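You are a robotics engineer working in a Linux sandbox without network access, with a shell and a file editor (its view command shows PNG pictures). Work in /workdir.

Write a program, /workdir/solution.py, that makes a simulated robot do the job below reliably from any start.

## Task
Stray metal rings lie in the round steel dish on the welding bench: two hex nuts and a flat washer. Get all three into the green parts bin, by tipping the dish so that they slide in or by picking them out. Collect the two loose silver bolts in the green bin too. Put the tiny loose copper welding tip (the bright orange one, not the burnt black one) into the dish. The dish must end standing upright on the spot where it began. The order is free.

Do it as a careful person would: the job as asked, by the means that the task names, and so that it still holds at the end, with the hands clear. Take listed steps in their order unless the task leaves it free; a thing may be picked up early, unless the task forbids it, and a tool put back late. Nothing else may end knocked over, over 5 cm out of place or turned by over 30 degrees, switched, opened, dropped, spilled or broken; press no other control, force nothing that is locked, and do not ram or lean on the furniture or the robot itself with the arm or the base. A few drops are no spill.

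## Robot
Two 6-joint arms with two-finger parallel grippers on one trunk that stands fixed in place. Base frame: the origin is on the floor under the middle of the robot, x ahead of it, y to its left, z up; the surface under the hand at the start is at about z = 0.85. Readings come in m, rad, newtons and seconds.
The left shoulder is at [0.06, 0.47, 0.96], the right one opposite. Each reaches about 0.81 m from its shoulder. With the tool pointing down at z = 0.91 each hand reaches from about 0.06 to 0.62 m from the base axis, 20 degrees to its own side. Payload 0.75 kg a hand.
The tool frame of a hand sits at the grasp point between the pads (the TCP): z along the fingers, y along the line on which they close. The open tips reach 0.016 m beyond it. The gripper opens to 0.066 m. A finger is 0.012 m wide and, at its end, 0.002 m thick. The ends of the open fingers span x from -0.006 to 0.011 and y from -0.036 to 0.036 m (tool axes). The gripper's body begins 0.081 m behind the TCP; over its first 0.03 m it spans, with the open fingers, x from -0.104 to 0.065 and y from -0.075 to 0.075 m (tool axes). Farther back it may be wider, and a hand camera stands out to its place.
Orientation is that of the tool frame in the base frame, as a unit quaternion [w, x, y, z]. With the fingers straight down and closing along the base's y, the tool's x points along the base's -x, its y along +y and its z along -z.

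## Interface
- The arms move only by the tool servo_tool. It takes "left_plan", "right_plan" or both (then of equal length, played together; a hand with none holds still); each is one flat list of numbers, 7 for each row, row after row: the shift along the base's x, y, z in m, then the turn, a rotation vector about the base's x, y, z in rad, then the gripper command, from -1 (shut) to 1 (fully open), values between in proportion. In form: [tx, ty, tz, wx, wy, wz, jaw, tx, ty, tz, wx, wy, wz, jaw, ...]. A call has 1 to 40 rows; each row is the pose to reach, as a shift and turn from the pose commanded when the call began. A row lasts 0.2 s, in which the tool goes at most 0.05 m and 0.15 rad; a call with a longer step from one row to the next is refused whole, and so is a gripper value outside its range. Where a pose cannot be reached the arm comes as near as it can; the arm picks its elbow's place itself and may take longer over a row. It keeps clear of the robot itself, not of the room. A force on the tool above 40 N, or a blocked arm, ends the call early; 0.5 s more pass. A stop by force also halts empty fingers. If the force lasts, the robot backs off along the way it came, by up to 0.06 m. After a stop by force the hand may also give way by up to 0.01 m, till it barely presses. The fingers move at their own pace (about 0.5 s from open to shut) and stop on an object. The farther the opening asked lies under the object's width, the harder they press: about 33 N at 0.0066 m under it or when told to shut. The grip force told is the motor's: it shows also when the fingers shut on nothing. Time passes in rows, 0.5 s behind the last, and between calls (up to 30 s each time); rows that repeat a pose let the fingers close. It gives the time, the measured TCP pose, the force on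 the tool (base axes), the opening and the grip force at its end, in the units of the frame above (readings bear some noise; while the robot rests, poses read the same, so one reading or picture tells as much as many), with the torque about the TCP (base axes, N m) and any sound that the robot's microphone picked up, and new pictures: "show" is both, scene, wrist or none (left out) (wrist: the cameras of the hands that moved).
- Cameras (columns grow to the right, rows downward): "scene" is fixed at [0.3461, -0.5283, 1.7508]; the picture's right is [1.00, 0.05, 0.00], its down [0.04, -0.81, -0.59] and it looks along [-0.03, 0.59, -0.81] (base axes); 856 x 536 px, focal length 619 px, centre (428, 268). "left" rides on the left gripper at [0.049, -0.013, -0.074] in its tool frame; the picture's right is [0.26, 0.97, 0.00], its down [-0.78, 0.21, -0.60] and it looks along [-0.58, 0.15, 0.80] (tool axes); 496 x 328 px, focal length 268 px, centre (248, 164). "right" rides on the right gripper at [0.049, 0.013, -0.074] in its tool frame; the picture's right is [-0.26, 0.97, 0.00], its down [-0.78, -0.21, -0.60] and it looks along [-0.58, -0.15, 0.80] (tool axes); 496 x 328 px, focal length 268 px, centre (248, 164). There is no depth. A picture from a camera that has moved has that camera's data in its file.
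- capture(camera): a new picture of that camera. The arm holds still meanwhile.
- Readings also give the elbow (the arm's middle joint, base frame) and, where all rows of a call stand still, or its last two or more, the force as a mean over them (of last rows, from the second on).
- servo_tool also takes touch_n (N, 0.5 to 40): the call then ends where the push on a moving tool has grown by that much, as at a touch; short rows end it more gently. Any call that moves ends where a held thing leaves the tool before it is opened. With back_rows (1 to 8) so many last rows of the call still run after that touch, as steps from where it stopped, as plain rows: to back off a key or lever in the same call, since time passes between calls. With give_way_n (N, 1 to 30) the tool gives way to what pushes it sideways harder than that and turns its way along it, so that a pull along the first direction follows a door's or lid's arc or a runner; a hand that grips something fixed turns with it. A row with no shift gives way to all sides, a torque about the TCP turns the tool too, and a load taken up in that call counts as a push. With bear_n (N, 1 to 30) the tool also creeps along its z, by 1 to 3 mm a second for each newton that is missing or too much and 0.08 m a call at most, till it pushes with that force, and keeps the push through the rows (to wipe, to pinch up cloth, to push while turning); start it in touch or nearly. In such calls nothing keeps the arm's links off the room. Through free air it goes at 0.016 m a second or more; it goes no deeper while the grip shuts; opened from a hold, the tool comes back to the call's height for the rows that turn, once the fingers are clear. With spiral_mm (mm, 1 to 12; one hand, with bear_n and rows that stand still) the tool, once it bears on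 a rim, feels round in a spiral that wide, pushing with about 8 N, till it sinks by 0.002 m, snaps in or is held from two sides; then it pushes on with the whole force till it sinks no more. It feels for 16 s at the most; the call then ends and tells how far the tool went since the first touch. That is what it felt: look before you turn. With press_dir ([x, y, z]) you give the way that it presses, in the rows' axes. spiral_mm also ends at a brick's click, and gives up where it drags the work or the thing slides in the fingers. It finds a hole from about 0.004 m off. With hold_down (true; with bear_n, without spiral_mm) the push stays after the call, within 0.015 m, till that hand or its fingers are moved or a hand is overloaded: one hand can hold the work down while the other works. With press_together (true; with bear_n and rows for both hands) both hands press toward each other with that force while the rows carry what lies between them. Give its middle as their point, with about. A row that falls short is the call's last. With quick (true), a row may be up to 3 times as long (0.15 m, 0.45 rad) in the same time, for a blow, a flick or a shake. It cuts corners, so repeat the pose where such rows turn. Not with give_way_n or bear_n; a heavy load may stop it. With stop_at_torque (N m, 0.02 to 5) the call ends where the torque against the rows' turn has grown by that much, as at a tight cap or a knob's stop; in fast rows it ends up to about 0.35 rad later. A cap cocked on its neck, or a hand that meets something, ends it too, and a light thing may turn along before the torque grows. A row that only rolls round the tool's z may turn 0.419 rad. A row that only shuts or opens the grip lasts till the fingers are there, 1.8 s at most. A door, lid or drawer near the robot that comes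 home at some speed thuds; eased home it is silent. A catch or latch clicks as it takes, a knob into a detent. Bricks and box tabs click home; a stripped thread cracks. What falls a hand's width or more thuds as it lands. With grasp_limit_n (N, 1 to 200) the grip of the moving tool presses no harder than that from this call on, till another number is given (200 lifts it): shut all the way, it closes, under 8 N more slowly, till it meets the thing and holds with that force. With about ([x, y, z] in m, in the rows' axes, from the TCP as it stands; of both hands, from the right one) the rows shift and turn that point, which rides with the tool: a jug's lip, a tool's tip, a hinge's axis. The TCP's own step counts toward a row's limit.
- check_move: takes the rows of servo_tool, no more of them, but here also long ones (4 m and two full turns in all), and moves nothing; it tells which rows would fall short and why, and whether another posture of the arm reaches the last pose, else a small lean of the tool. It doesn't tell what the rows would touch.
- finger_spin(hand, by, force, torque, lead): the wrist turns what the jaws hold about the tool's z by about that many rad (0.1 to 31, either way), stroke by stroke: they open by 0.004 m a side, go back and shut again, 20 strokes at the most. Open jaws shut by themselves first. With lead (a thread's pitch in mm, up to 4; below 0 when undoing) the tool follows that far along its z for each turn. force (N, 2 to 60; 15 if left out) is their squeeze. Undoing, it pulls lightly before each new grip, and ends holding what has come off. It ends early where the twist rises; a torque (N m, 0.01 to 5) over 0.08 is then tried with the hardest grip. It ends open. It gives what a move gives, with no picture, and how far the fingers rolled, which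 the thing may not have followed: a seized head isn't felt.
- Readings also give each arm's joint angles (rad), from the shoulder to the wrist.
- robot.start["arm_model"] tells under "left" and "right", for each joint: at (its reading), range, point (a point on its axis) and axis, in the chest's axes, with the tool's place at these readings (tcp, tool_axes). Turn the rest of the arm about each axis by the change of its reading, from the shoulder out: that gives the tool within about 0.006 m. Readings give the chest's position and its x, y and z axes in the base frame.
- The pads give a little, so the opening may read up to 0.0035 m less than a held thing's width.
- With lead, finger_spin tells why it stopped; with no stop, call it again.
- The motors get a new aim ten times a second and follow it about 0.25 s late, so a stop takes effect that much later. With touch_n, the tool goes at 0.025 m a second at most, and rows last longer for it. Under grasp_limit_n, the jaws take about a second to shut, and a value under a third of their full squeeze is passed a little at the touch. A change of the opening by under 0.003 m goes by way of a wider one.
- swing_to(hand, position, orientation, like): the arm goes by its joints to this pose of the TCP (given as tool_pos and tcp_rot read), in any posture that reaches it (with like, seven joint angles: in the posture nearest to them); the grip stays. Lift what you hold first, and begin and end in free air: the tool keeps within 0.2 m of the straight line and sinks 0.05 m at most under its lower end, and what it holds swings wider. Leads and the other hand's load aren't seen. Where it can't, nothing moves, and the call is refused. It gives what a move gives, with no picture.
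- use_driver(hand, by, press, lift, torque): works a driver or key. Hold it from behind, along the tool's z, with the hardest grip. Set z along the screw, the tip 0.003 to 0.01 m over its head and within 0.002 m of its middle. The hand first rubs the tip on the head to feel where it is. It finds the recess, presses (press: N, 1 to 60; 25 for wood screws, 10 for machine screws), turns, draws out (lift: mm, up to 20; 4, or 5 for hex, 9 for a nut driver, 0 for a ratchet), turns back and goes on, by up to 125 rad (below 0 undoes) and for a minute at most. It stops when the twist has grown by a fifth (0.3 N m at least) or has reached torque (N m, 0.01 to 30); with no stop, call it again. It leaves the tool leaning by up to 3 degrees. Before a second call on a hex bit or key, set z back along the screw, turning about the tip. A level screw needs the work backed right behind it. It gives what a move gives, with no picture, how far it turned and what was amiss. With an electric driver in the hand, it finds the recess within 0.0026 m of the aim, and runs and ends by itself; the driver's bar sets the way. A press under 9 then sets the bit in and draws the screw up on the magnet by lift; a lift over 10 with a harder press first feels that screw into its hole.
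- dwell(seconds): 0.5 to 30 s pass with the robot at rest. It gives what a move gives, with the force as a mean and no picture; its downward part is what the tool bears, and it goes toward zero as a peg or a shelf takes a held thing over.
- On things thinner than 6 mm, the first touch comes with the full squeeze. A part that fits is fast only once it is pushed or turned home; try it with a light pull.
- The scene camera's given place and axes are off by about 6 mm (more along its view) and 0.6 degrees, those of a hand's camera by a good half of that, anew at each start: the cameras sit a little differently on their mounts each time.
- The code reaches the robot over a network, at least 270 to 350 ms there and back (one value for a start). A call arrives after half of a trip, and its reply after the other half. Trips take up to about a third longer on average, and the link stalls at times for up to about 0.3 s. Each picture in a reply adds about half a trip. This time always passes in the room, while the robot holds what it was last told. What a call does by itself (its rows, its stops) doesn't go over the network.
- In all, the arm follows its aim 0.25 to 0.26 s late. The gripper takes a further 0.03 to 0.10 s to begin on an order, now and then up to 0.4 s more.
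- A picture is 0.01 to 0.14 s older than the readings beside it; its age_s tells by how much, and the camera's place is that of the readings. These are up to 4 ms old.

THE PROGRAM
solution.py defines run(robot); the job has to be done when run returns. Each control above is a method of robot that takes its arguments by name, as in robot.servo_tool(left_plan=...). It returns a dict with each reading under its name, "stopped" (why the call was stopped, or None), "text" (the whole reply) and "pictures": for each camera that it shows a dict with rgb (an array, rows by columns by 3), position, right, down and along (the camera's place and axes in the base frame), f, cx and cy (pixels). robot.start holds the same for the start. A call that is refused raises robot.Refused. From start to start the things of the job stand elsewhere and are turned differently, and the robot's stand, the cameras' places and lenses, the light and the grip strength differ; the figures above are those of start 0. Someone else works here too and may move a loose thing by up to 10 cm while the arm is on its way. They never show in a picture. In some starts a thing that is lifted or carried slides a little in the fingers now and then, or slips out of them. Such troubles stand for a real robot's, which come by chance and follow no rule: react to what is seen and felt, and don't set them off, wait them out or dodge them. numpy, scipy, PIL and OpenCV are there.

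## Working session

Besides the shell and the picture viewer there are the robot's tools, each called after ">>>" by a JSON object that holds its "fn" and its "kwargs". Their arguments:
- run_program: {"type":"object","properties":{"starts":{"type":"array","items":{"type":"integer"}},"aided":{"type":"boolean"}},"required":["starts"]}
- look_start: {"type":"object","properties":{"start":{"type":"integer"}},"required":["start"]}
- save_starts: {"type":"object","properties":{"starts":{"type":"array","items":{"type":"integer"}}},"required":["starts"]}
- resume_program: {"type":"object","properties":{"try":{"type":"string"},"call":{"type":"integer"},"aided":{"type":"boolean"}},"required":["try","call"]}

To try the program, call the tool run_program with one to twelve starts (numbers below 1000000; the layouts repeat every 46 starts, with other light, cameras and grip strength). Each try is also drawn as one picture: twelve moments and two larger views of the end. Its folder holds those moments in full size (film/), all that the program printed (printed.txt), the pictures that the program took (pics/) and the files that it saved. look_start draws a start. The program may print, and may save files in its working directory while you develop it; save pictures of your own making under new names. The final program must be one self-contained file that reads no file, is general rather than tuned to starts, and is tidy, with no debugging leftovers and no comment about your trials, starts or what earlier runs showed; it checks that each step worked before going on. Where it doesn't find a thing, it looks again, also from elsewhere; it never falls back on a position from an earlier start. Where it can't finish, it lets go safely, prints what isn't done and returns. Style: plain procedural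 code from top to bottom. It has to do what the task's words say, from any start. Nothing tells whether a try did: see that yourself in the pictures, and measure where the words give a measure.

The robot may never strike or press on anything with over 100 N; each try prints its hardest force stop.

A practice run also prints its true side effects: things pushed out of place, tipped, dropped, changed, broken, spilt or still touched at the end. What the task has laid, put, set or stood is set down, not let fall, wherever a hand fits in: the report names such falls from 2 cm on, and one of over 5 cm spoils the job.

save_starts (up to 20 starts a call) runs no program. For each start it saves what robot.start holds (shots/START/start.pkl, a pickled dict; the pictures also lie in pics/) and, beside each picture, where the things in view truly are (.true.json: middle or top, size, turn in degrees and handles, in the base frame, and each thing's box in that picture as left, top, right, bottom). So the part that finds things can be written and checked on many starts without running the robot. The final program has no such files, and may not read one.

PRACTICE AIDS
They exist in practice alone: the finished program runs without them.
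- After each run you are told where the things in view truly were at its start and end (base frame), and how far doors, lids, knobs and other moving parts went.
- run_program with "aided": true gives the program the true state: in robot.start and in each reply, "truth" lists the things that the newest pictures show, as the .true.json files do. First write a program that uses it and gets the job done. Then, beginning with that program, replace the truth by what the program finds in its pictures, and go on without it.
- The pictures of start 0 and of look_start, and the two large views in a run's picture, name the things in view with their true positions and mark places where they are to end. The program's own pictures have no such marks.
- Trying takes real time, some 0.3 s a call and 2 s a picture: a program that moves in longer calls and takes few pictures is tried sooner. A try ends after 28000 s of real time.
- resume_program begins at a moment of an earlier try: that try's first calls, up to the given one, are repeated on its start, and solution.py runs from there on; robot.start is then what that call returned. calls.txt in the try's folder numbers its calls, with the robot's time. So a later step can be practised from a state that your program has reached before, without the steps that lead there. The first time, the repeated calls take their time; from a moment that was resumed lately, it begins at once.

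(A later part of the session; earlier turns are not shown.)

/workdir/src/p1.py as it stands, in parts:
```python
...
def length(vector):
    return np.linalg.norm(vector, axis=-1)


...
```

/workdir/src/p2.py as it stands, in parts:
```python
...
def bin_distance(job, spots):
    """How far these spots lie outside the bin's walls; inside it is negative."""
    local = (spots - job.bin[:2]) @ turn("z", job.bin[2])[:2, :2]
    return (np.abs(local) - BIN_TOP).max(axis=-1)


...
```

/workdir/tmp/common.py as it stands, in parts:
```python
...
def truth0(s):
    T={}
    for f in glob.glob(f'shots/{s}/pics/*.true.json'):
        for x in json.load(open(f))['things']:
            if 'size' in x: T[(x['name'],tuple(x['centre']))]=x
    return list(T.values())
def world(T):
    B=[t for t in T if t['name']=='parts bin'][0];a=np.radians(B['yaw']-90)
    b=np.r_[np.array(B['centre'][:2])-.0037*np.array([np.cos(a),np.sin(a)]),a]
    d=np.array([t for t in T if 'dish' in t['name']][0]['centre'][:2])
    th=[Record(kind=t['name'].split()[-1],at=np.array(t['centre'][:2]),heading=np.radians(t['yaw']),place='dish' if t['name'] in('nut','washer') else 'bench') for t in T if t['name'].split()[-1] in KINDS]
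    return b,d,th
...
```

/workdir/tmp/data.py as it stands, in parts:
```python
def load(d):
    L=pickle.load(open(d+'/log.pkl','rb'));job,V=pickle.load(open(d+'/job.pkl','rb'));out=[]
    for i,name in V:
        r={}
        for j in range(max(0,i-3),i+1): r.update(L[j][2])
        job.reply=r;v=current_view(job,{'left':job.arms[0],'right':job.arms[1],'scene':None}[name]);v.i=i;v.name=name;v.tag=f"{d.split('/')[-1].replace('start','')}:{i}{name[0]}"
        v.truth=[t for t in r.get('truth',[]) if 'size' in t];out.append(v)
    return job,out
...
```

```bash
cd /workdir && cat src/p3.py src/p4.py
```

```text
# ---------------------------------------------------------------- the dish and the loose things

def circle_match(view, area, step, circles, faint):
    """For each spot of a grid over the area, how well edges follow each (radius, height) circle."""
    spots = np.dstack(np.meshgrid(*(np.arange(low, high, step) for low, high in area.T)))
    matches = []
    for radius, height in circles:
        pixels = project(view, np.dstack([spots, np.full(spots.shape[:2], BENCH + height)])).astype(np.float32)
        grey = cv2.remap(view.rgb, pixels, None, cv2.INTER_CUBIC, borderMode=cv2.BORDER_REPLICATE).mean(axis=2)
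        dy, dx = np.gradient(cv2.GaussianBlur(grey, (0, 0), 1) - 0.9 * cv2.GaussianBlur(grey, (0, 0), 3))
        energy = dx * dx + dy * dy
        weight = (sample(view.hidden, pixels) == 0) / (energy / 2 + cv2.GaussianBlur(energy, (0, 0), 3) / 2 + faint ** 2)
        reach = int(radius / step) + 4
        y, x = np.mgrid[-reach:reach + 1, -reach:reach + 1]
        band = np.exp(-(np.hypot(x, y) - radius / step) ** 2 / 2)
        band, angle = band / band.sum(), 2 * np.arctan2(y, x)
        matches.append(cv2.filter2D((dx * dx - dy * dy) * weight, -1, band * np.cos(angle), borderType=0)
                       + cv2.filter2D(2 * dx * dy * weight, -1, band * np.sin(angle), borderType=0))
    return spots, np.array(matches)


def peaks(image, size, least):
    """Rows and columns of the local maxima above that value, highest first."""
    found = np.argwhere((image == ndimage.maximum_filter(image, size)) & (image > least))
    return [tuple(cell) for cell in found[np.argsort(-image[tuple(found.T)])]]


def find_dish(view):
    """The middle of the dish, or None."""
    spots, matches = circle_match(view, AREA, 0.0015, [DISH_RIM, DISH_FLOOR], 2)
    best = peaks(0.65 * matches[0] + 0.35 * matches[1], 20, DISH_LEAST)
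    _DS[:] = [(0.65 * matches[0] + 0.35 * matches[1])[b] for b in best[:2]] #DEV
    return spots[best[0]] if best else None


def place_of(job, at):
    if bin_distance(job, at) < 0:
        return "bin"
    return "dish" if length(at - job.dish) < DISH_RIM[0] else "bench"


def top_of(thing):
    return np.r_[thing.at, BENCH + FLOORS[thing.place] + KINDS[thing.kind].high]


def in_sight(view, walls, point):
    """Whether the view shows this point well: near, not too aslant, and not behind anything."""
    ray = view.origin - point
    way = point + np.outer(np.linspace(0.004, min(BIN_HEIGHT, ray[2]), 40), ray / ray[2])
    return (length(ray) / view.f < (0.0017 if view.arm else 0.003) and ray[2] > 0.25 * length(ray)
            and sample(view.hidden, project(view, point[None]))[0] == 0 and dipping(walls, way[None])[0, 0] < 0)


def match_rings(view, place, middle, reach):
    area, found = middle + np.array([[-1], [1]]) * (reach + 0.015), []
    for kind, radii in RING_EDGES.items():
        top = FLOORS[place] + KINDS[kind].high
        spots, matches = circle_match(view, area, 0.0005, [(radius, top) for radius in radii], 0.7 if place == "dish" else 2)
        scores = (matches.mean(axis=0) + matches.min(axis=0)) / 2
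        found += [Record(kind=kind, at=spots[cell], heading=0.0, place=place, score=scores[cell])
                  for cell in peaks(scores, 25, RING_LEAST)]
    return found


def rod_pattern(kind):
    """Pairs of points along and across a bolt or tip, each with one on it and one just off it."""
    end, side = KINDS[kind].long / 2, KINDS[kind].wide / 2
    neck = -end + (0.012 if kind == "bolt" else 0.002)
    pairs = [[(x, 0.4 * side), (x, side + 0.003)] for x in np.linspace(neck, end - 0.003, 8)]
    pairs += [[(way * (end - 0.003), y), (way * (end + 0.005), y)] for way in (-1, 1) for y in (0.0005, 0.0015)]
    if kind == "bolt":
        pairs += [[(0.003 - end, y), (neck, y + 0.002)] for y in (0.0055, 0.007)]
    pairs += [[(way * (end + x), side + 0.003), (way * (end + x), 0.4 * side)]
              for way in (-1, 1) for x in (0.008, 0.014, 0.02)]
    return np.vstack([pairs, np.multiply(pairs, [1, -1])])


def match_rod(view, image, kind, place, middle):
    """The bolt or tip near that spot which stands out best in the image."""
    pattern, height = rod_pattern(kind), BENCH + FLOORS[place] + KINDS[kind].high / 2 + 0.001
    within = np.abs(pattern[:, 0, 0]) < KINDS[kind].long / 2

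    def cost(trials):
        at = np.c_[trials[:, :2], np.full(len(trials), height)]
        along = turn("z", trials[:, 2])[..., 0]
        across = np.cross(along, at - view.origin)
        axes = np.stack([along, across / length(across)[:, None]], axis=1)
        values = sample(image, project(view, at[:, None, None] + pattern @ axes[:, None]))
        contrast = np.nan_to_num(np.tanh(values[..., 0] - values[..., 1]), nan=0.15)
        return -np.minimum(contrast, within).sum(axis=1) / within.sum()

    reach = KINDS[kind].long / 2
    best, least = search(cost, np.r_[middle - reach, -4], np.r_[middle + reach, 4])
    both = np.array([best, best + [0, 0, np.pi]])
    return Record(kind=kind, at=best[:2], heading=both[cost(both).argmin(), 2], place=place, score=-least)


def find_things(job, view):
    """The rings, bolts and tips that the view shows on the bench, in the dish and in the bin."""
    walls = height_map(changed(job, things=[]))
    scale = view.f / length(back_project(view, view.centre * [1, 0.7], 0) - view.origin) / 1000  # pixels per mm
    soft = cv2.GaussianBlur(view.rgb, (0, 0), max(0.8 * scale, 0.5))
    warmth, white = soft[..., 0] - soft[..., 2], soft.min(axis=2) + 20
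    images = {"bolt": 3 * np.log(white) - 4 * np.clip(warmth / white, -0.1, 0.1), "tip": warmth / 45}
    found = match_rings(view, "dish", job.dish, DISH_FLOOR[0])
    for kind, image in images.items():
        shrink = min(0.5 / scale, 1)
        small = cv2.GaussianBlur(cv2.resize(image, None, fx=shrink, fy=shrink, interpolation=cv2.INTER_AREA), (0, 0), 1)
        spots = peaks(cv2.GaussianBlur(ndimage.white_tophat(small, 15), (0, 0), 1.5), 15, 0.45)
        image[view.hidden > 0] = np.nan
        for cell, (place, floor) in product(spots, FLOORS.items()):
            seed = back_project(view, (np.array(cell[::-1]) + 0.5) / shrink - 0.5, floor + 0.005)
            if in_area(seed) and place_of(job, seed[:2]) == place and in_sight(view, walls, seed):
                if kind == "tip" or place != "dish":
                    found.append(match_rod(view, image, kind, place, seed[:2]))
                if kind == "bolt" and place != "dish":
                    found += match_rings(view, place, seed[:2], 0.012)
    things = []
    for thing in sorted(found, key=lambda thing: -thing.score):
        if (thing.score > KINDS[thing.kind].least and place_of(job, thing.at) == thing.place
                and in_sight(view, walls, top_of(thing)) and all(apart(thing, other) > 0.01 for other in things)):
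            things.append(thing)
    return things


def apart(thing, other):
    """The least distance from the thing's middle to the other's middle line."""
    return length(np.linspace(*spine(other), 9) - thing.at).min()


# ---------------------------------------------------------------- planning

def spine(thing):
    """The two ends of the thing's middle line."""
    size = KINDS[thing.kind]
    half = (size.long - size.wide) / 2 * np.array([np.cos(thing.heading), np.sin(thing.heading)])
    return np.array([thing.at - half, thing.at + half])


def map_cells(points):
    cells = ((np.asarray(points)[..., :2] - MAP_CORNER) * 1000).astype(np.int32)
    return np.clip(cells, 0, MAP_SIZE - 1)


def height_map(job):
    """Height above the bench per square mm, in three layers with ever wider margins round things."""
    walls = from_bin(job.bin, bin_walls())
    strokes = [(BIN_FLOOR, 2 * BIN_FOOT[1], from_bin(job.bin, [(-0.04, 0, 0), (0.04, 0, 0)]))]
    strokes += [(wall[2, 2] - BENCH + 0.003, 0.014, wall[2:]) for wall in walls[:4]]
    strokes += [(BIN_HEIGHT + 0.003, 0.014, wall[1:3]) for wall in walls[5:]]
    strokes += [(BIN_HEIGHT, 0.014, from_bin(job.bin, [(-BIN_LIP, y, 0) for y in (-BIN_NOTCH, BIN_NOTCH)]))]
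    if job.dish is not None:
        strokes += [(DISH_FLOOR[1], 2 * DISH_RIM[0], [job.dish] * 2),
                    (DISH_RIM[1] + 0.002, 0.014, circle(job.dish, DISH_RIM[0] - 0.001, 0))]
    for thing in job.things:
        size, floor = KINDS[thing.kind], FLOORS[thing.place]
        strokes += [(floor + size.high, size.wide + 0.002, spine(thing))]
        if thing.kind == "bolt":
            strokes += [(floor + BOLT_HEAD, BOLT_HEAD, spine(thing)[[0, 0]])]
    layers = []
    for margin in (0.0, 0.004, 0.012):
        layer = np.full(MAP_SIZE[::-1], BIN_HEIGHT, np.float32)
        cv2.rectangle(layer, *map_cells(FREE).tolist(), 0, -1)
        for height, width, line in sorted(strokes, key=lambda stroke: stroke[0]):
            cv2.polylines(layer, [map_cells(line)], True, height, round(1000 * (width + 2 * margin)))
        layers.append(layer)
    return np.dstack(layers)


def hand_points(gap, load):
    """Points along all edges of the hand and of what it holds, in the tool frame."""
    hulls = finger_hulls(gap) + [corners(np.subtract(low, 0.003), np.add(high, 0.003)) for low, high in HAND_BOXES]
    hulls += [load.hull] if load else []
    edges = [(hull[i], hull[i + bit]) for hull in hulls for i in range(8) for bit in (1, 2, 4) if not i & bit]
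    return np.unique(np.vstack([np.linspace(a, b, int(length(b - a) / 0.013) + 2) for a, b in edges]), axis=0)


def dipping(heights, spots):
    """For each set of spots, how deep it dips into each layer of the height map."""
    cells = map_cells(spots)
    return (heights[cells[..., 1], cells[..., 0]] + BENCH - spots[..., 2:]).max(axis=1)


def sinking(heights, arm, position, axes, points):
    """For each pose, how deep hand and forearm would dip into each layer of the height map."""
    wrist, elbow = position - arm.hand * axes[..., 2], elbow_place(arm, inverse(arm, position, axes))
    return dipping(heights, np.concatenate([position[:, None] + points @ np.swapaxes(axes, 1, 2),
                                            np.linspace(wrist, elbow, 24, axis=1) - 0.04 * UP], axis=1))


def strain(joints):
    """How far the joints pass their range, or fold the hand's housing against the forearm."""
    bend, roll = joints[..., 4], joints[..., 5]
    folded = -0.885 * np.sin(bend) * np.cos(roll) - 0.466 * np.cos(bend) - 0.85
    return np.abs(joints - np.clip(joints, *JOINT_RANGE)).sum(axis=-1) + np.maximum(folded, 0)


def pose_cost(heights, arm, position, axes, points):
    """Under FAULT for a pose that can be reached, and left upward, without touching anything."""
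    joints = inverse(arm, position, axes)
    fault = strain(joints) / 10 + length(forward(arm, joints)[0] - position)
    dip = sinking(heights, arm, position, axes, points)
    for lift in (0.06, 0.11, 0.16):
        raised = np.maximum(position, [-np.inf, -np.inf, BENCH + 0.02 + lift])
        above = inverse(arm, raised, axes)
        reached = forward(arm, above)[0]
        bent = (length(reached - raised) > 0.001) & (fault < 0.01)
        dip[bent] = np.maximum(dip[bent], sinking(heights, arm, reached[bent], axes[bent], points))
        fault += strain(above) / 10
    fault += np.maximum(dip[:, 0] - 0.001, 0)
    tight = np.tanh(np.maximum(dip[:, 1:], 0) / 0.01) @ [0.15, 0.04]
    return FAULT * (fault > 1e-6) + 30 * fault + tight + 0.01 * joints[:, 3] ** 2 + 0.003 * joints[:, 5] ** 2


def search(cost, low, high):
    """The values within these bounds of the least cost, by ever finer random trials, and that cost."""
    dice = np.random.default_rng(0)
    trials = dice.uniform(low, high, (1500, len(low)))
    for kept, spread in ((60, 0.1), (40, 0.06), (20, 0.04), (10, 0.02), (5, 0.01)):
        best = trials[np.argsort(cost(trials))[:kept]]
        steps = dice.normal(size=(300, len(low))) * spread * np.minimum(np.subtract(high, low), 2)
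        trials = np.vstack([best, np.clip(dice.choice(best, 300) + steps, low, high)])
    costs = cost(trials)
    return trials[costs.argmin()], costs.min()


def attitude(angles):
    """Tool axes from a yaw, a lean about the closing line and a tilt of that line."""
    return turn("z", angles[..., 0]) @ turn("x", angles[..., 2]) @ turn("y", angles[..., 1]) @ DOWN


def pinch_position(thing, axes, gap):
    """The TCP position at which the fingers stand on the thing's floor, one on each side of it."""
    ends = np.vstack([finger[:4] for finger in finger_hulls(gap)])
    middle = FINGERTIPS - np.multiply.outer(np.tanh(3 * axes[..., 2, 0]), [0.003, 0, 0])
    middle = (axes @ middle[..., None])[..., 0] - axes[..., 2] * KINDS[thing.kind].high / 2
    height = BENCH + FLOORS[thing.place] - (axes[..., 2, :] @ ends.T).min(axis=-1, keepdims=True)
    return np.concatenate([thing.at - middle[..., :2], height], axis=-1)


def skew_to(thing, axes):
    """The angle from the closing line to the line across the thing; rings have none."""
    along = np.abs(axes[..., :2, 1] @ [np.cos(thing.heading), np.sin(thing.heading)])
    return np.arcsin(np.minimum(along, 1)) * (thing.kind in ("bolt", "tip"))


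def grasp_cost(heights, arm, thing, angles):
    axes, gap = attitude(angles), KINDS[thing.kind].opening
    position, points = pinch_position(thing, axes, gap), hand_points(gap, None)
    skew = skew_to(thing, axes)
    if thing.kind == "tip":
        skew = np.minimum(skew, 0.45 + np.pi / 2 - skew)
    free = [pose_cost(heights, arm, position - back * axes[..., 2], axes, points) for back in (0, STAND_OFF)]
    return np.maximum(*free) + 0.4 * angles[:, 1] ** 2 + 4 * angles[:, 2] ** 2 + 0.3 * skew ** 2 + 0.5 * skew ** 4


def plan_grasp(heights, arm, thing):
    tilt = 0.05 if thing.kind == "washer" else 0.2
    angles, cost = search(lambda trials: grasp_cost(heights, arm, thing, trials),
                          [-np.pi, -0.85, -tilt], [np.pi, 0.7, tilt])
    size, axes = KINDS[thing.kind], attitude(angles)
    endwise = skew_to(thing, axes) > 1.0
    half = np.array([size.wide, size.long, size.high] if endwise else [size.long, size.wide, size.high]) / 2
    middle = np.r_[thing.at, BENCH + FLOORS[thing.place] + half[2]] - pinch_position(thing, axes, 2 * half[1])
    hull = (middle + corners(-half, half) @ turn("z", angles[0]).T) @ axes
    return Record(arm=arm, kind=thing.kind, angles=angles, span=2 * half[1], hull=hull, cost=cost)


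def plan_release(job, heights, grasp, place, taker=None):
    """The best pose to set the load down in that place; on the bench, where the taker can get it."""
    arm, points = grasp.arm, hand_points(grasp.span + RELEASE_PLAY, grasp)
    middle = {"bin": job.bin[:2], "dish": job.dish, "bench": RELAY[0]}[place]
    room = {"bin": np.array([0.08, 0.08]), "dish": np.array([0.025, 0.025]), "bench": RELAY[1]}[place]

    def resting(trials):
        axes = attitude(trials)
        position = np.c_[trials[:, 3:], np.full(len(trials), BENCH)] - axes @ grasp.hull.mean(axis=0)
        lift = sinking(heights, arm, position, axes, points)[:, 0]
        return position + np.outer(lift, UP), axes, lift - FLOORS[place] - KINDS[grasp.kind].high / 2

    def cost(trials):
        position, axes, fall = resting(trials)
        spots = trials[:, 3:]
        total = pose_cost(heights, arm, position, axes, points) + 8 * fall + 200 * fall ** 2 + FAULT * (fall > 0.04)
        if place == "bin":
            return total + 50 * np.maximum(bin_distance(job, spots) + 0.025, 0) + 0.1 * (1 + axes[:, 2, 2])
        if place == "dish":
            return total + 3 * length(spots - job.dish) + 0.1 * (1 + axes[:, 2, 2])
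        others = [bin_distance(job, spots), length(spots - job.dish) - 0.03]
        others += [length(spots - thing.at) + 0.03 for thing in job.things]
        far = np.maximum(length(spots - (taker or arm).shoulder[:2]) - 0.52, 0)
        return total + 6 * np.maximum(0.1 - np.min(others, axis=0), 0) + 10 * far ** 2

    best, least = search(cost, np.r_[-np.pi, -0.9, -0.8, middle - room], np.r_[np.pi, 0.8, 0.8, middle + room])
    position, axes, fall = resting(best[None])
    return Record(place=place, at=best[3:], position=position[0], axes=axes[0], fall=fall[0], cost=least, angles=best[:3])


def plan_transfer(job, thing):
    """The best grasp of the thing and where to take it: to its goal, or on the way to the other hand."""
    heights, goal = height_map(job), KINDS[thing.kind].goal
    rest = changed(job, things=[other for other in job.things if other is not thing])
    cleared, options = height_map(rest), []
    grasps = [plan_grasp(heights, arm, thing) for arm in job.arms if length(thing.at - arm.shoulder[:2]) < 0.8]
    grasps = [grasp for grasp in grasps if grasp.cost < FAULT]
    for grasp in grasps:
        release = plan_release(rest, cleared, grasp, goal)
        options.append((grasp.cost + release.cost + 0.03 * grasp.arm.parked, grasp, release))
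    for grasp in grasps:
        if min(option[0] for option in options) > grasp.cost + RELAY_COST:
            taker = other_arm(job, grasp.arm)
            release = plan_release(rest, cleared, grasp, "bench", taker)
            onward = plan_grasp(cleared, taker, laid(grasp, release))
            cost = grasp.cost + release.cost + onward.cost + plan_release(rest, cleared, onward, goal).cost
            options.append((cost + RELAY_COST, grasp, release))
    options = [option for option in options if option[2].cost < FAULT]
    if not options:
        raise Setback(f"no hand can take the {thing.kind} where it lies")
    return min(options, key=lambda option: option[0])[1:]


def other_arm(job, arm):
    return job.arms[arm is job.arms[0]]


def laid(grasp, release):
    """The held thing as it will lie after the release."""
    along = release.axes @ (grasp.hull[4] - grasp.hull[0])
    return Record(kind=grasp.kind, at=release.at, heading=np.arctan2(along[1], along[0]), place=release.place, score=1)


def plan_view(job, arm, point, distance, earlier):
    """A pose that shows the point from about that far, as unlike the earlier joint angles as can be."""
    heights, points = height_map(job), hand_points(OPEN, None)

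    def pose(trials):
        axes = attitude(trials)
        return point - axes @ arm.mount.origin - axes @ SIGHT * trials[..., 3:], axes

    def cost(trials):
        position, axes = pose(trials)
        sight, joints = axes @ SIGHT, inverse(arm, position, axes)
        total = pose_cost(heights, arm, position, axes, points)
        total += FAULT * (sinking(heights, arm, position, axes, points)[:, 2] > -0.025)
        total += (dipping(heights, point - np.linspace(0.03 * sight, 0.2 * sight, 20, axis=1)) > 0) @ [0.5, 0, 0.3]
        total += 2 * np.log(trials[:, 3] / distance) ** 2 + (np.arctan2(length(sight[:, :2]), -sight[:, 2]) - 0.45) ** 2
        total += 3 * np.maximum(0.2 - position[:, 0], 0) + 0.1 * (1 + axes[:, 2, 2])
        return total + sum(0.5 * np.exp(-length((joints - other) * [2, 1, 1, 1.5, 1.5, 0.5])) for other in earlier)

    best, least = search(cost, [-np.pi, -0.75, -0.6, 0.8 * distance], [np.pi, 0.75, 0.6, 2.5 * distance])
    if least >= FAULT:
        raise Setback("no hand can look there")
    return pose(best)
```

```bash
cd /workdir && cat src/p5.py src/p6.py tmp/rec.py tmp/stub.py
```

```text
# ---------------------------------------------------------------- moving

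def send(job, arm, aims, **options):
    """Command these joint aims in turn, in rows as long as the robot allows."""
    steps = [arm.aim]
    for aim in aims:
        positions, axes = forward(arm, np.linspace(steps[-1], aim, 21))
        turns = Rotation.from_matrix(axes[1:] @ np.swapaxes(axes[:-1], 1, 2)).magnitude()
        rows = 20 * max(length(np.diff(positions, axis=0)).max() / 0.04, turns.max() / 0.14)
        steps += list(np.linspace(steps[-1], aim, int(rows) + 2)[1:])
    for first in range(1, len(steps), 21):
        part = np.array(steps[first:first + 21])
        position, axes = forward(arm, arm.aim)
        positions, all_axes = forward(arm, part)
        plan = np.c_[positions - position, Rotation.from_matrix(all_axes @ axes.T).as_rotvec(),
                     np.full(len(part), 2 * arm.gap / OPEN - 1)]
        job.reply = job.robot.servo_tool(**{arm.name + "_plan": plan.ravel().tolist()}, **options)
        arm.aim = part[-1]
        if job.reply["stopped"] or "out of reach" in job.reply["text"]:
            arm.aim = read_joints(job.reply, arm) + np.mean(FRICTION_LEAD, axis=0)
            raise Setback(job.reply["stopped"] or f"the {arm.name} arm fell short")


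def move(job, arm, path, touching=False):
    """Go through these joint angles, leading each joint by what its friction last took."""
    aims = []
    for before, joints in zip([true_joints(job, arm), *path], path):
        arm.rising = np.where(np.abs(joints - before) > 0.003, joints > before, arm.rising)
        aims.append(joints - arm.offset + arm.lead[arm.rising, range(6)])
    send(job, arm, aims + aims[-1:])
    miss = tool_pose(job, arm)[0] - forward(arm, path[-1])[0]
    note('   move', arm.name, len(path), 'miss', (miss*1e3).round(1), 'lag', ((arm.aim - read_joints(job.reply, arm))*1e3).round(), arm.rising, job.reply[arm.name+'_wrist_force'], job.reply[arm.name+'_finger_gap']) #DEV
    if arm.load and not holding(job, arm):
        raise Setback(f"the {arm.load.kind} slipped out")
    if not touching and length(miss) < 0.02:
        arm.lead[arm.rising, range(6)] = arm.aim - read_joints(job.reply, arm)
        arm.lead = np.clip(arm.lead, np.subtract(FRICTION_LEAD, 0.03), np.add(FRICTION_LEAD, 0.03))
    return miss


def anchor(job, arm):
    """Command the present aim outright, since rows only shift it and a stop resets it."""
    position, axes = forward(arm, arm.aim)
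    with suppress(job.robot.Refused):
        job.reply = job.robot.swing_to(hand=arm.name, position=position.tolist(),
                                       orientation=np.roll(Rotation.from_matrix(axes).as_quat(), 1).tolist(),
                                       like=job.reply[arm.name + "_joint angles"])


def holding(job, arm):
    return job.reply[arm.name + "_finger_gap"] > 0.001


def grip(job, arm, gap):
    arm.gap = min(gap, OPEN)
    send(job, arm, [arm.aim] * 3)


def line(arm, start, end, axes):
    """Joint angles along a straight way, the last at its end."""
    positions = np.linspace(start, end, int(length(end - start) / 0.02) + 2)[1:]
    return np.clip(inverse(arm, positions, axes), *(JOINT_RANGE + [[-0.03], [0.03]]))


def slide(job, arm, position, axes, touching=False):
    return move(job, arm, line(arm, tool_pose(job, arm)[0], position, axes), touching)


def travel(job, arm, position, axes, gap):
    """Rise just enough to clear everything, cross over and come straight down to the pose."""
    heights, points = height_map(job), hand_points(gap, arm.load)
    start, start_axes = tool_pose(job, arm)
    for top in BENCH + np.arange(0.06, 0.33, 0.015):
        up = line(arm, start, np.maximum(start, [-1, -1, top]), start_axes)
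        down = line(arm, position, np.maximum(position, [-1, -1, top]), axes)[::-1]
        across = forward(arm, np.linspace(up[-1], down[0], 60))
        if sinking(heights, arm, *across, points).max() < -0.018:
            break
    arm.parked = False
    note('travel', arm.name, position.round(3), 'top', round(top, 3), 't', job.reply['time']) #DEV
    if top > start[2]:
        move(job, arm, up)
    arm.gap = gap
    move(job, arm, down[:1])
    anchor(job, arm)
    if top > position[2] and length(move(job, arm, [*down[1:], inverse(arm, position, axes)])) > 0.02:
        raise Setback(f"the {arm.name} arm is held back")


def park(job, arm):
    if not arm.parked:
        travel(job, arm, arm.shoulder + PARK, DOWN, OPEN)
        arm.parked = True


def look(job, arm=None):
    """A new view from that hand, or from the scene camera with both arms out of its way."""
    if arm:
        send(job, arm, [arm.aim], show="wrist")
    else:
        for each in job.arms:
            park(job, each)
        job.reply = {**job.reply, **job.robot.capture(camera="scene")}
    return current_view(job, arm)


def look_at(job, arm, point, distance, earlier=()):
    pose = plan_view(job, arm, point, distance, [view.joints for view in earlier if view.arm is arm])
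    park(job, other_arm(job, arm))
    travel(job, arm, *pose, OPEN)
    return look(job, arm)


# ---------------------------------------------------------------- the job

def calibrate(job):
    """Find the bin, and by it the errors of the scene camera and of all joint readings."""
    scene = look(job)
    job.bin = find_bin(scene)
    views = [scene]
    for arm in job.arms:
        for _ in range(4):
            views.append(look_at(job, arm, from_bin(job.bin, [0, 0, BIN_HEIGHT / 2]), 0.33, views))
    fits = [fit_calibration(job, views, job.bin + [0, 0, flip]) for flip in (0, np.pi)]
    miss, values = min(fits, key=lambda fit: fit[0])
    note('calib', [round(f[0], 2) for f in fits], values[:3], np.degrees(values[9:]).round(1)) #DEV
    job.bin, job.scene_error, job.arms[0].offset, job.arms[1].offset = np.split(values, [3, 9, 15])


def notice(job, view):
    """Bring the list of loose things up to date with this view, and return those that it shows."""
    seen = find_things(job, view)
    job.things = seen + [old for old in job.things
                         if not any(length(old.at - new.at) < 0.018 and old.kind == new.kind for new in seen)]
    return seen


def pick(job, thing, grasp):
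    arm, axes, gap = grasp.arm, attitude(grasp.angles), KINDS[thing.kind].opening
    park(job, other_arm(job, arm))
    travel(job, arm, pinch_position(thing, axes, gap) - STAND_OFF * axes[:, 2], axes, gap)
    for back in (0.025, 0.01):
        near = [new for new in notice(job, look(job, arm)) if new.kind == thing.kind and length(new.at - thing.at) < 0.018]
        if not near:
            job.things = [other for other in job.things if other is not thing]
            raise Setback(f"the {thing.kind} is not where it was")
        thing = near[0]
        if grasp_cost(height_map(job), arm, thing, grasp.angles[None])[0] > grasp.cost + 0.4:
            raise Setback(f"the {thing.kind} needs another grasp")
        position = pinch_position(thing, axes, gap)
        slide(job, arm, position - back * axes[:, 2], axes)
    for depth in np.arange(0.001, 0.016, 0.002):
        if slide(job, arm, position - depth * UP, axes, touching=True)[2] > 0.002:
            break
    note('TOUCH', thing.kind, depth, ((tool_pose(job, arm)[0] - position)*1e3).round(1)); look(job, arm) #DEV
    grip(job, arm, 0)
    note('GAP', job.reply[arm.name + "_finger_gap"]) #DEV
    if abs(job.reply[arm.name + "_finger_gap"] + 0.001 - grasp.span) > 0.004:
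        raise Setback(f"the fingers missed the {thing.kind}")
    job.things = [other for other in job.things if other is not thing]
    arm.load = grasp


def put(job, arm, release):
    travel(job, arm, release.position + 0.012 * UP, release.axes, 0)
    slide(job, arm, release.position, release.axes, touching=True)
    look(job, arm); note('PUT', [t for t in job.reply.get('truth', []) if t['name'].endswith(arm.load.kind)]) #DEV
    job.things.append(laid(arm.load, release))
    arm.load = None
    grip(job, arm, job.reply[arm.name + "_finger_gap"] + RELEASE_PLAY)


def run(robot):
    start = robot.start
    job = Record(robot=robot, reply=start, arms=[make_arm(start, name) for name in ("left", "right")],
                 gains={name: white_balance(picture) for name, picture in start["pictures"].items()},
                 scene_error=np.zeros(6), bin=None, dish=None, things=[])
    _JOB.append(job) #DEV
    for arm in job.arms:
        arm.mount = fit_mount(arm, [start])
    job.bin = find_bin(current_view(job, None))
    calibrate(job)
    notice(job, look(job))
    notice(job, look_at(job, job.arms[1], np.r_[job.dish, BENCH + DISH_FLOOR[1]], 0.2))
    for x, y in ((.35, -.4), (.6, -.2), (.6, .2), (.4, .42)):
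        notice(job, look_at(job, job.arms[int(y < 0)], np.r_[x, y, BENCH], 0.3))
    for kind, size in KINDS.items():
        for _ in range(6):
            if sum(t.kind == kind and t.place == size.goal for t in job.things) >= size.count:
                break
            try:
                loose = [t for t in job.things if t.kind == kind and t.place != size.goal]
                if not loose:
                    notice(job, look(job))
                    for arm in job.arms:
                        notice(job, look_at(job, arm, np.r_[job.bin[:2] + [0, .2 * arm.side], BENCH], 0.3))
                    continue
                grasp, release = plan_transfer(job, loose[0])
                note('PLAN', kind, loose[0].at, grasp.arm.name, np.degrees(grasp.angles).round(), round(grasp.cost, 2), release.place, release.at, np.degrees(release.angles).round(), round(release.fall, 3), round(release.cost, 2)) #DEV
                pick(job, loose[0], grasp)
                put(job, grasp.arm, release)
            except Setback as setback:
                print(setback); note('SETBACK', setback)
                for arm in job.arms:
                    if arm.gap == 0:
                        arm.load = None
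                        grip(job, arm, 0.03)
    notice(job, look_at(job, job.arms[1], np.r_[job.dish, BENCH + DISH_FLOOR[1]], 0.2))
    notice(job, look_at(job, job.arms[int(job.bin[1] < 0)], np.r_[job.bin[:2], BENCH], 0.28))
    look(job)

import pickle, traceback, zlib, time as _time
np.set_printoptions(suppress=True, linewidth=200, precision=4)
_LOG = []
_NOTES = []
_JOB = []
_VIEWS = []
_cv = current_view
def current_view(job, arm):
    _VIEWS.append((len(_LOG) - 1, arm.name if arm else 'scene')); return _cv(job, arm)
def note(*a): _NOTES.append(f"[{len(_LOG)-1}] " + ' '.join(str(x) for x in a))
class _Rec:
    def __init__(s, r): s.r = r; s.start = r.start; s.Refused = r.Refused; _LOG.append(('start', {}, r.start))
    def __getattr__(s, n):
        def f(**k):
            out = getattr(s.r, n)(**k); _LOG.append((n, k, out))
            extra = [x for x in out if x not in s.start and 'mean force' not in x and 'allow a turn' not in x and 'so far' not in x]
            if out['stopped'] or extra: note('   !!', n, out['stopped'], [(x, out[x]) for x in extra])
            return out
        return f
_run = run
def run(robot):
    try: _run(_Rec(robot))
    except Exception: note(traceback.format_exc()); print(traceback.format_exc()[-600:])
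    finally:
        pickle.dump(_LOG, open('log.pkl', 'wb')); _JOB and pickle.dump((changed(_JOB[0], robot=None), _VIEWS), open('job.pkl', 'wb')); open('notes.txt', 'w').write('\n'.join(_NOTES) + '\n')
def find_things(job, view):
    T = [t for t in job.reply['truth'] if 'size' in t]
    for t in T:
        if 'dish' in t['name']: job.dish = np.array(t['centre'][:2])
    out = []
    for t in T:
        k, at = t['name'].split()[-1], np.array(t['centre'][:2])
        if k in KINDS and bin_distance(job, at) > 0:
            out.append(Record(kind=k, at=at, heading=np.radians(t['yaw']), place='dish' if length(at - job.dish) < .07 else 'bench', score=1))
    return out
```

```bash
cd /workdir && cat tmp/common.py tmp/data.py tmp/t_det.py tmp/s_det.py tmp/t_plan.py tmp/mont.py; ls runs; ls tmp
```

```text
import pickle,sys,json,time,glob
def truth0(s):
    T={}
    for f in glob.glob(f'shots/{s}/pics/*.true.json'):
        for x in json.load(open(f))['things']:
            if 'size' in x: T[(x['name'],tuple(x['centre']))]=x
    return list(T.values())
def world(T):
    B=[t for t in T if t['name']=='parts bin'][0];a=np.radians(B['yaw']-90)
    b=np.r_[np.array(B['centre'][:2])-.0037*np.array([np.cos(a),np.sin(a)]),a]
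    d=np.array([t for t in T if 'dish' in t['name']][0]['centre'][:2])
    th=[Record(kind=t['name'].split()[-1],at=np.array(t['centre'][:2]),heading=np.radians(t['yaw']),place='dish' if t['name'] in('nut','washer') else 'bench') for t in T if t['name'].split()[-1] in KINDS]
    return b,d,th
np.set_printoptions(suppress=True,linewidth=220,precision=3)
def load(d):
    L=pickle.load(open(d+'/log.pkl','rb'));job,V=pickle.load(open(d+'/job.pkl','rb'));out=[]
    for i,name in V:
        r={}
        for j in range(max(0,i-3),i+1): r.update(L[j][2])
        job.reply=r;v=current_view(job,{'left':job.arms[0],'right':job.arms[1],'scene':None}[name]);v.i=i;v.name=name;v.tag=f"{d.split('/')[-1].replace('start','')}:{i}{name[0]}"
        v.truth=[t for t in r.get('truth',[]) if 'size' in t];out.append(v)
    return job,out
def u8(a): return np.ascontiguousarray(np.clip(a,0,255).astype(np.uint8))
def label(im,s):
    im=u8(im);im=im if im.ndim==3 else np.dstack([im]*3).copy();cv2.putText(im,s,(1,10),0,.38,(255,255,0),1);return im
def crop(v,c,z,half=.03,res=.0005):
    g=np.mgrid[-half:half-1e-9:res,-half:half-1e-9:res];P=np.dstack([c[0]+g[1],c[1]+g[0],np.full(g[0].shape,z)])
    return cv2.remap(v.rgb,project(v,P).astype(np.float32),None,cv2.INTER_CUBIC)
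exec(''.join(open(f).read() for f in('src/p1.py','src/p2.py','src/p3.py','src/p4.py','tmp/common.py','tmp/data.py')))
from multiprocessing import Pool
cv2.setNumThreads(1)
for k in KINDS.values(): k.least=.15
RING_LEAST,DISH_LEAST=.15,.05
def one(d):
    job,V=load(d);R=[];D=[];t0=time.time();n=0
    dt=np.array([t for t in V[0].truth if 'dish' in t['name']][0]['centre'][:2])
    off=job.bin[:2]-world(V[0].truth)[0][:2];job.dish=dt+off;walls=height_map(changed(job,things=[]))
    for v in V:
        if v.origin[2]<.955 and v.arm and length(back_project(v,v.centre*[1,.7],0)-v.origin)<.125: continue
        if v.arm is None or (sample(v.hidden,project(v,np.r_[job.dish,.87][None]))[0]==0 and v.origin[2]>1.02):
            p=find_dish(v);D.append((v.tag,None if p is None else np.round((p-dt)*1e3),np.round(_DS,2)))
        F=find_things(job,v);used=set();n+=1
        for t in v.truth:
            k=t['name'].split()[-1]
            if k not in KINDS: continue
            at=np.array(t['centre'][:2])+off;th=Record(kind=k,at=at,place=place_of(job,at))
            m=[f for f in F if length(f.at-at)<(.03 if k in('bolt','tip') else .02) and (f.kind==k or length(f.at-at)<.008)]
            dist=length(top_of(th)-v.origin);im=label(crop(v,at,top_of(th)[2]-.002,.04,.0008),v.tag[4:])
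            if m:
                f=m[0];used.add(id(f));R.append(dict(r='hit' if f.kind==k else 'wrong',kind=k,tag=v.tag,score=f.score,err=f.at-at+off,dh=(np.degrees(f.heading)-t['yaw']+180)%360-180,place=th.place,dist=dist,im=im,at=at))
            elif in_sight(v,walls,top_of(th)): R.append(dict(r='miss',kind=k,tag=v.tag,score=0,place=th.place,dist=dist,im=im))
        for f in F:
            if id(f) not in used: R.append(dict(r='false',kind=f.kind,tag=v.tag,score=f.score,place=f.place,dist=length(top_of(f)-v.origin),im=label(crop(v,f.at,top_of(f)[2]-.002,.04,.0008),v.tag[4:]),at=f.at))
    print(d,n,round((time.time()-t0)/n,2),'s/view',flush=True)
    return R,D
if __name__=='__main__':
    with Pool(2) as p: out=p.map(one,sorted(sum((glob.glob(a) for a in sys.argv[1:]),[])),1)
    pickle.dump(out,open('tmp/det.pkl','wb'))
import pickle,numpy as np,cv2,sys
from mont import mont
out=pickle.load(open('tmp/det.pkl','rb'));R=sum((o[0] for o in out),[]);ims=[]
def lab(r):
    im=r['im'].copy();cv2.putText(im,f"{r['r'][0]} {r['kind'][:3]} {r['score']:.2f} {r['dist']*100:.0f}",(1,96),0,.36,(255,60,255),1);return im
for k in('washer','nut','bolt','tip'):
    for far in(0,1):
        S=[r for r in R if r['kind']==k and (r['dist']>.6)==far and (r['place']!='bin')^('bin' in sys.argv)]
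        T=sorted([r for r in S if r['r']!='false'],key=lambda r:r['score']*(r['r']=='hit'));F=sorted([r for r in S if r['r']=='false'],key=lambda r:-r['score'])
        print(k,'scene' if far else 'hand',len(T),'miss',sum(r['r']=='miss' for r in T),'wrong',sum(r['r']=='wrong' for r in T),'pct',np.percentile([r['score'] for r in T if r['r']=='hit'] or [0],[0,5,10,25,50]).round(2),'false',[round(float(r['score']),2) for r in F[:8]])
        for X,n in((T,12),(F,7)): ims+=[lab(r) for r in X[:n]]+[np.zeros((100,100,3),np.uint8)]*max(0,n-len(X))
mont(ims,'tmp/v.png',19)
print(' '.join(f"{t[4:]}{s}" for o in out for t,e,s in o[1] if t.endswith(':5s') or (e is not None and abs(e).max()>25)))
exec(''.join(open(f).read() for f in('src/p1.py','src/p2.py','src/p4.py','tmp/common.py')))
for s in map(int,sys.argv[1:]):
    st=pickle.load(open(f'shots/{s}/start.pkl','rb'));job=Record(arms=[make_arm(st,n) for n in('left','right')])
    job.bin,job.dish,job.things=world(truth0(s));t=time.time();out=[]
    for th in sorted(job.things,key=lambda t:list(KINDS).index(t.kind)):
        if th.kind=='nut' and any('nut' in o for o in out): continue
        H=height_map(job);job.things=[x for x in job.things if x is not th];best=None
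        for a in job.arms:
            if length(th.at-a.shoulder[:2])>.8: continue
            g=plan_grasp(H,a,th);r=plan_release(job,H,g,'dish' if th.kind=='tip' else 'bin')
            c=g.cost+r.cost+10*(g.cost>1)
            if best is None or c<best[0]: best=(c,g,r)
        c,g,r=best
        out.append(f"{th.kind[:3]} {g.arm.name[0]} {g.cost:.2f}({np.degrees(g.angles[1]):.0f},{np.degrees(g.angles[2]):.0f},{np.degrees(skew_to(th,attitude(g.angles))):.0f}) {r.cost:.2f} f{r.fall*1e3:.0f}")
    print(s,' | '.join(out),f'{time.time()-t:.0f}s',flush=True)
import sys
from PIL import Image, ImageDraw
def mont(files,out,cols=3,scale=1.0):
    ims=[Image.open(f).convert('RGB') if isinstance(f,str) else Image.fromarray(f) for f in files]
    w=int(max(i.width for i in ims)*scale);h=int(max(i.height for i in ims)*scale)
    M=Image.new('RGB',(w*cols,h*((len(ims)+cols-1)//cols)))
    for k,i in enumerate(ims):
        i=i.resize((int(i.width*scale),int(i.height*scale)),Image.LANCZOS)
        if isinstance(files[k],str): ImageDraw.Draw(i).text((2,2),'/'.join(files[k].split('/')[-3::2]),fill=(255,255,0))
        M.paste(i,((k%cols)*w,(k//cols)*h))
    M.save(out)
if __name__=='__main__':
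    mont(sys.argv[3:],'/workdir/tmp/v.png',int(sys.argv[1]),float(sys.argv[2]))
003_start0
004_start6
005_start23
005_start34
005_start7
006_start34
007_start34
008_start34
009_start0
009_start14
009_start2
009_start22
009_start26
009_start7
a.py
an1.py
an2.py
an3.py
an4.py
an5.py
an6.py
an7.py
an8.py
an9.py
base.py
cal.pkl
common.py
data.py
det.pkl
lib.py
m0.png
m1.png
m2.png
m3.png
m4.png
m5.png
mont.py
o1.txt
o2.txt
poses.pkl
rec.py
s_det.py
stub.py
summ.py
t2.py
t_cal.py
t_det.py
t_plan.py
track.py
v.png
vis.py
x1.py
```

View /workdir/start0/pics/000_scene.png

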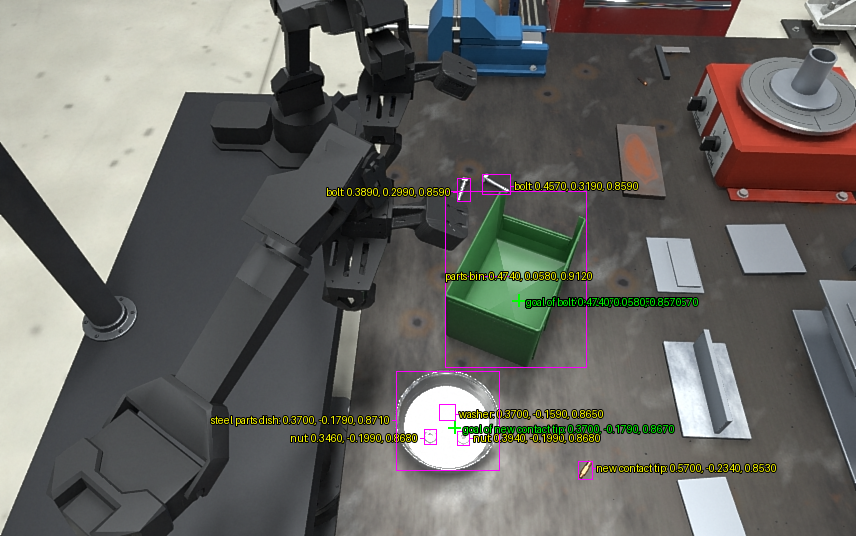

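```bash
cd /workdir && export OMP_NUM_THREADS=1 OPENBLAS_NUM_THREADS=1 && cat > tmp/a.py <<'E'
exec(''.join(open(f).read() for f in('src/p1.py','src/p2.py','src/p3.py','src/p4.py','tmp/common.py','tmp/data.py')))
P={}
for s in range(36):
    T=truth0(s);b,d,th=world(T);job=Record(bin=b,dish=d)
    P.setdefault('bin',[]).append(b[:2]);P.setdefault('dish',[]).append(d)
    for t in th:
        P.setdefault(t.kind,[]).append(np.r_[t.at,bin_distance(job,t.at),length(t.at-d)])
for k,v in P.items(): print(k,len(v),np.min(v,0),np.max(v,0))
print(np.sort(np.array(P['bolt'])[:,0]))
print(np.sort(np.array(P['bolt'])[:,1]))
print(np.sort(np.array(P['tip'])[:,0]))
print(np.sort(np.array(P['tip'])[:,1]))
out=pickle.load(open('tmp/det.pkl','rb'));R=sum((o[0] for o in out),[])
for r in sorted([r for r in R if r['r']=='false' and r['kind']=='bolt'],key=lambda r:-r['score'])[:40]: print(r['tag'],round(r['score'],2),r['at'],r['place'],round(r['dist'],2))
E
python tmp/a.py; cd tmp && cd .. && PYTHONPATH=tmp python tmp/s_det.py
```

```text
bin 36 [ 0.313 -0.164] [0.535 0.234]
dish 36 [ 0.307 -0.389] [ 0.542 -0.011]
washer 36 [ 0.307 -0.369  0.057  0.02 ] [0.542 0.009 0.185 0.02 ]
nut 72 [ 0.283 -0.409  0.084  0.031] [ 0.566 -0.031  0.226  0.031]
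bolt 72 [0.244 0.059 0.045 0.323] [0.625 0.511 0.3   0.59 ]
tip 36 [ 0.474 -0.318  0.05   0.112] [0.709 0.083 0.226 0.259]
[0.244 0.252 0.253 0.254 0.263 0.268 0.281 0.294 0.295 0.304 0.311 0.315 0.318 0.318 0.318 0.325 0.327 0.328 0.328 0.33  0.331 0.332 0.343 0.352 0.355 0.357 0.357 0.365 0.373 0.376 0.379 0.379 0.381 0.382 0.383 0.384
 0.389 0.393 0.395 0.403 0.405 0.408 0.414 0.417 0.417 0.419 0.422 0.431 0.439 0.451 0.453 0.454 0.457 0.457 0.46  0.463 0.466 0.472 0.48  0.488 0.495 0.504 0.532 0.538 0.54  0.55  0.561 0.565 0.58  0.586 0.609 0.625]
[0.059 0.074 0.079 0.087 0.104 0.105 0.117 0.12  0.151 0.164 0.172 0.173 0.178 0.18  0.185 0.194 0.202 0.21  0.218 0.219 0.225 0.226 0.234 0.234 0.234 0.238 0.238 0.242 0.242 0.244 0.247 0.248 0.249 0.254 0.256 0.258
 0.268 0.288 0.292 0.294 0.296 0.299 0.306 0.309 0.318 0.319 0.319 0.323 0.326 0.327 0.328 0.332 0.334 0.334 0.34  0.352 0.361 0.365 0.374 0.376 0.395 0.403 0.413 0.418 0.421 0.436 0.438 0.447 0.454 0.477 0.492 0.511]
[0.474 0.478 0.479 0.486 0.496 0.504 0.512 0.523 0.526 0.537 0.539 0.548 0.553 0.555 0.556 0.568 0.57  0.572 0.583 0.585 0.589 0.592 0.604 0.606 0.608 0.615 0.616 0.616 0.616 0.617 0.619 0.635 0.648 0.663 0.667 0.709]
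[-0.318 -0.304 -0.294 -0.291 -0.269 -0.257 -0.237 -0.234 -0.234 -0.23  -0.227 -0.22  -0.188 -0.176 -0.165 -0.158 -0.146 -0.143 -0.143 -0.14  -0.139 -0.128 -0.122 -0.12  -0.091 -0.089 -0.073 -0.07  -0.063 -0.028 -0.024
  0.023  0.024  0.037  0.041  0.083]
009_14:190s 0.81 [0.773 0.114] bench 1.03
009_14:5s 0.81 [0.775 0.117] bench 1.03
009_14:0s 0.81 [0.774 0.114] bench 1.03
009_0:210l 0.8 [0.225 0.096] bench 0.18
009_14:39s 0.8 [0.774 0.115] bench 1.03
009_0:16l 0.76 [0.227 0.032] bench 0.39
009_2:29r 0.76 [0.222 0.035] bench 0.37
009_26:193l 0.74 [ 0.226 -0.119] bench 0.17
009_7:41s 0.74 [0.789 0.182] bench 0.93
009_0:0s 0.73 [0.788 0.072] bench 1.15
009_0:41s 0.73 [0.787 0.072] bench 1.15
009_0:320s 0.73 [0.788 0.072] bench 1.15
009_26:5s 0.73 [0.202 0.439] bench 1.14
009_26:296s 0.73 [0.202 0.439] bench 1.14
009_7:259s 0.73 [0.788 0.182] bench 0.93
009_7:5s 0.72 [0.789 0.182] bench 0.93
009_0:5s 0.72 [0.788 0.072] bench 1.15
009_26:42s 0.72 [0.202 0.439] bench 1.14
009_0:16l 0.71 [ 0.227 -0.097] bench 0.45
009_26:0s 0.71 [ 0.216 -0.397] bench 1.34
009_26:0s 0.71 [0.201 0.437] bench 1.14
009_0:181l 0.71 [0.223 0.033] bench 0.17
009_0:192l 0.71 [0.223 0.033] bench 0.17
009_7:0s 0.7 [0.789 0.183] bench 0.94
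009_2:0s 0.7 [0.201 0.435] bench 1.12
009_0:106l 0.7 [ 0.23  -0.118] bench 0.29
009_2:5s 0.7 [0.201 0.436] bench 1.12
009_0:118l 0.7 [0.223 0.035] bench 0.17
009_2:201s 0.7 [0.201 0.436] bench 1.12
009_2:41s 0.7 [0.202 0.439] bench 1.12
009_26:42s 0.69 [ 0.216 -0.396] bench 1.34
009_14:39s 0.69 [0.202 0.401] bench 1.42
009_14:0s 0.69 [0.203 0.401] bench 1.42
009_14:15l 0.69 [0.223 0.166] bench 0.38
009_26:195l 0.69 [ 0.229 -0.096] bench 0.13
009_0:12l 0.69 [ 0.229 -0.073] bench 0.43
009_2:0s 0.69 [0.201 0.495] bench 1.13
009_2:41s 0.68 [0.201 0.494] bench 1.13
009_26:5s 0.68 [0.2   0.502] bench 1.15
009_26:296s 0.68 [ 0.217 -0.404] bench 1.34Traceback (most recent call last):
  File "/workdir/tmp/s_det.py", line 1, in <module>
    import pickle,numpy as np,cv2,sys
ModuleNotFoundError: No module named 'cv2'
```

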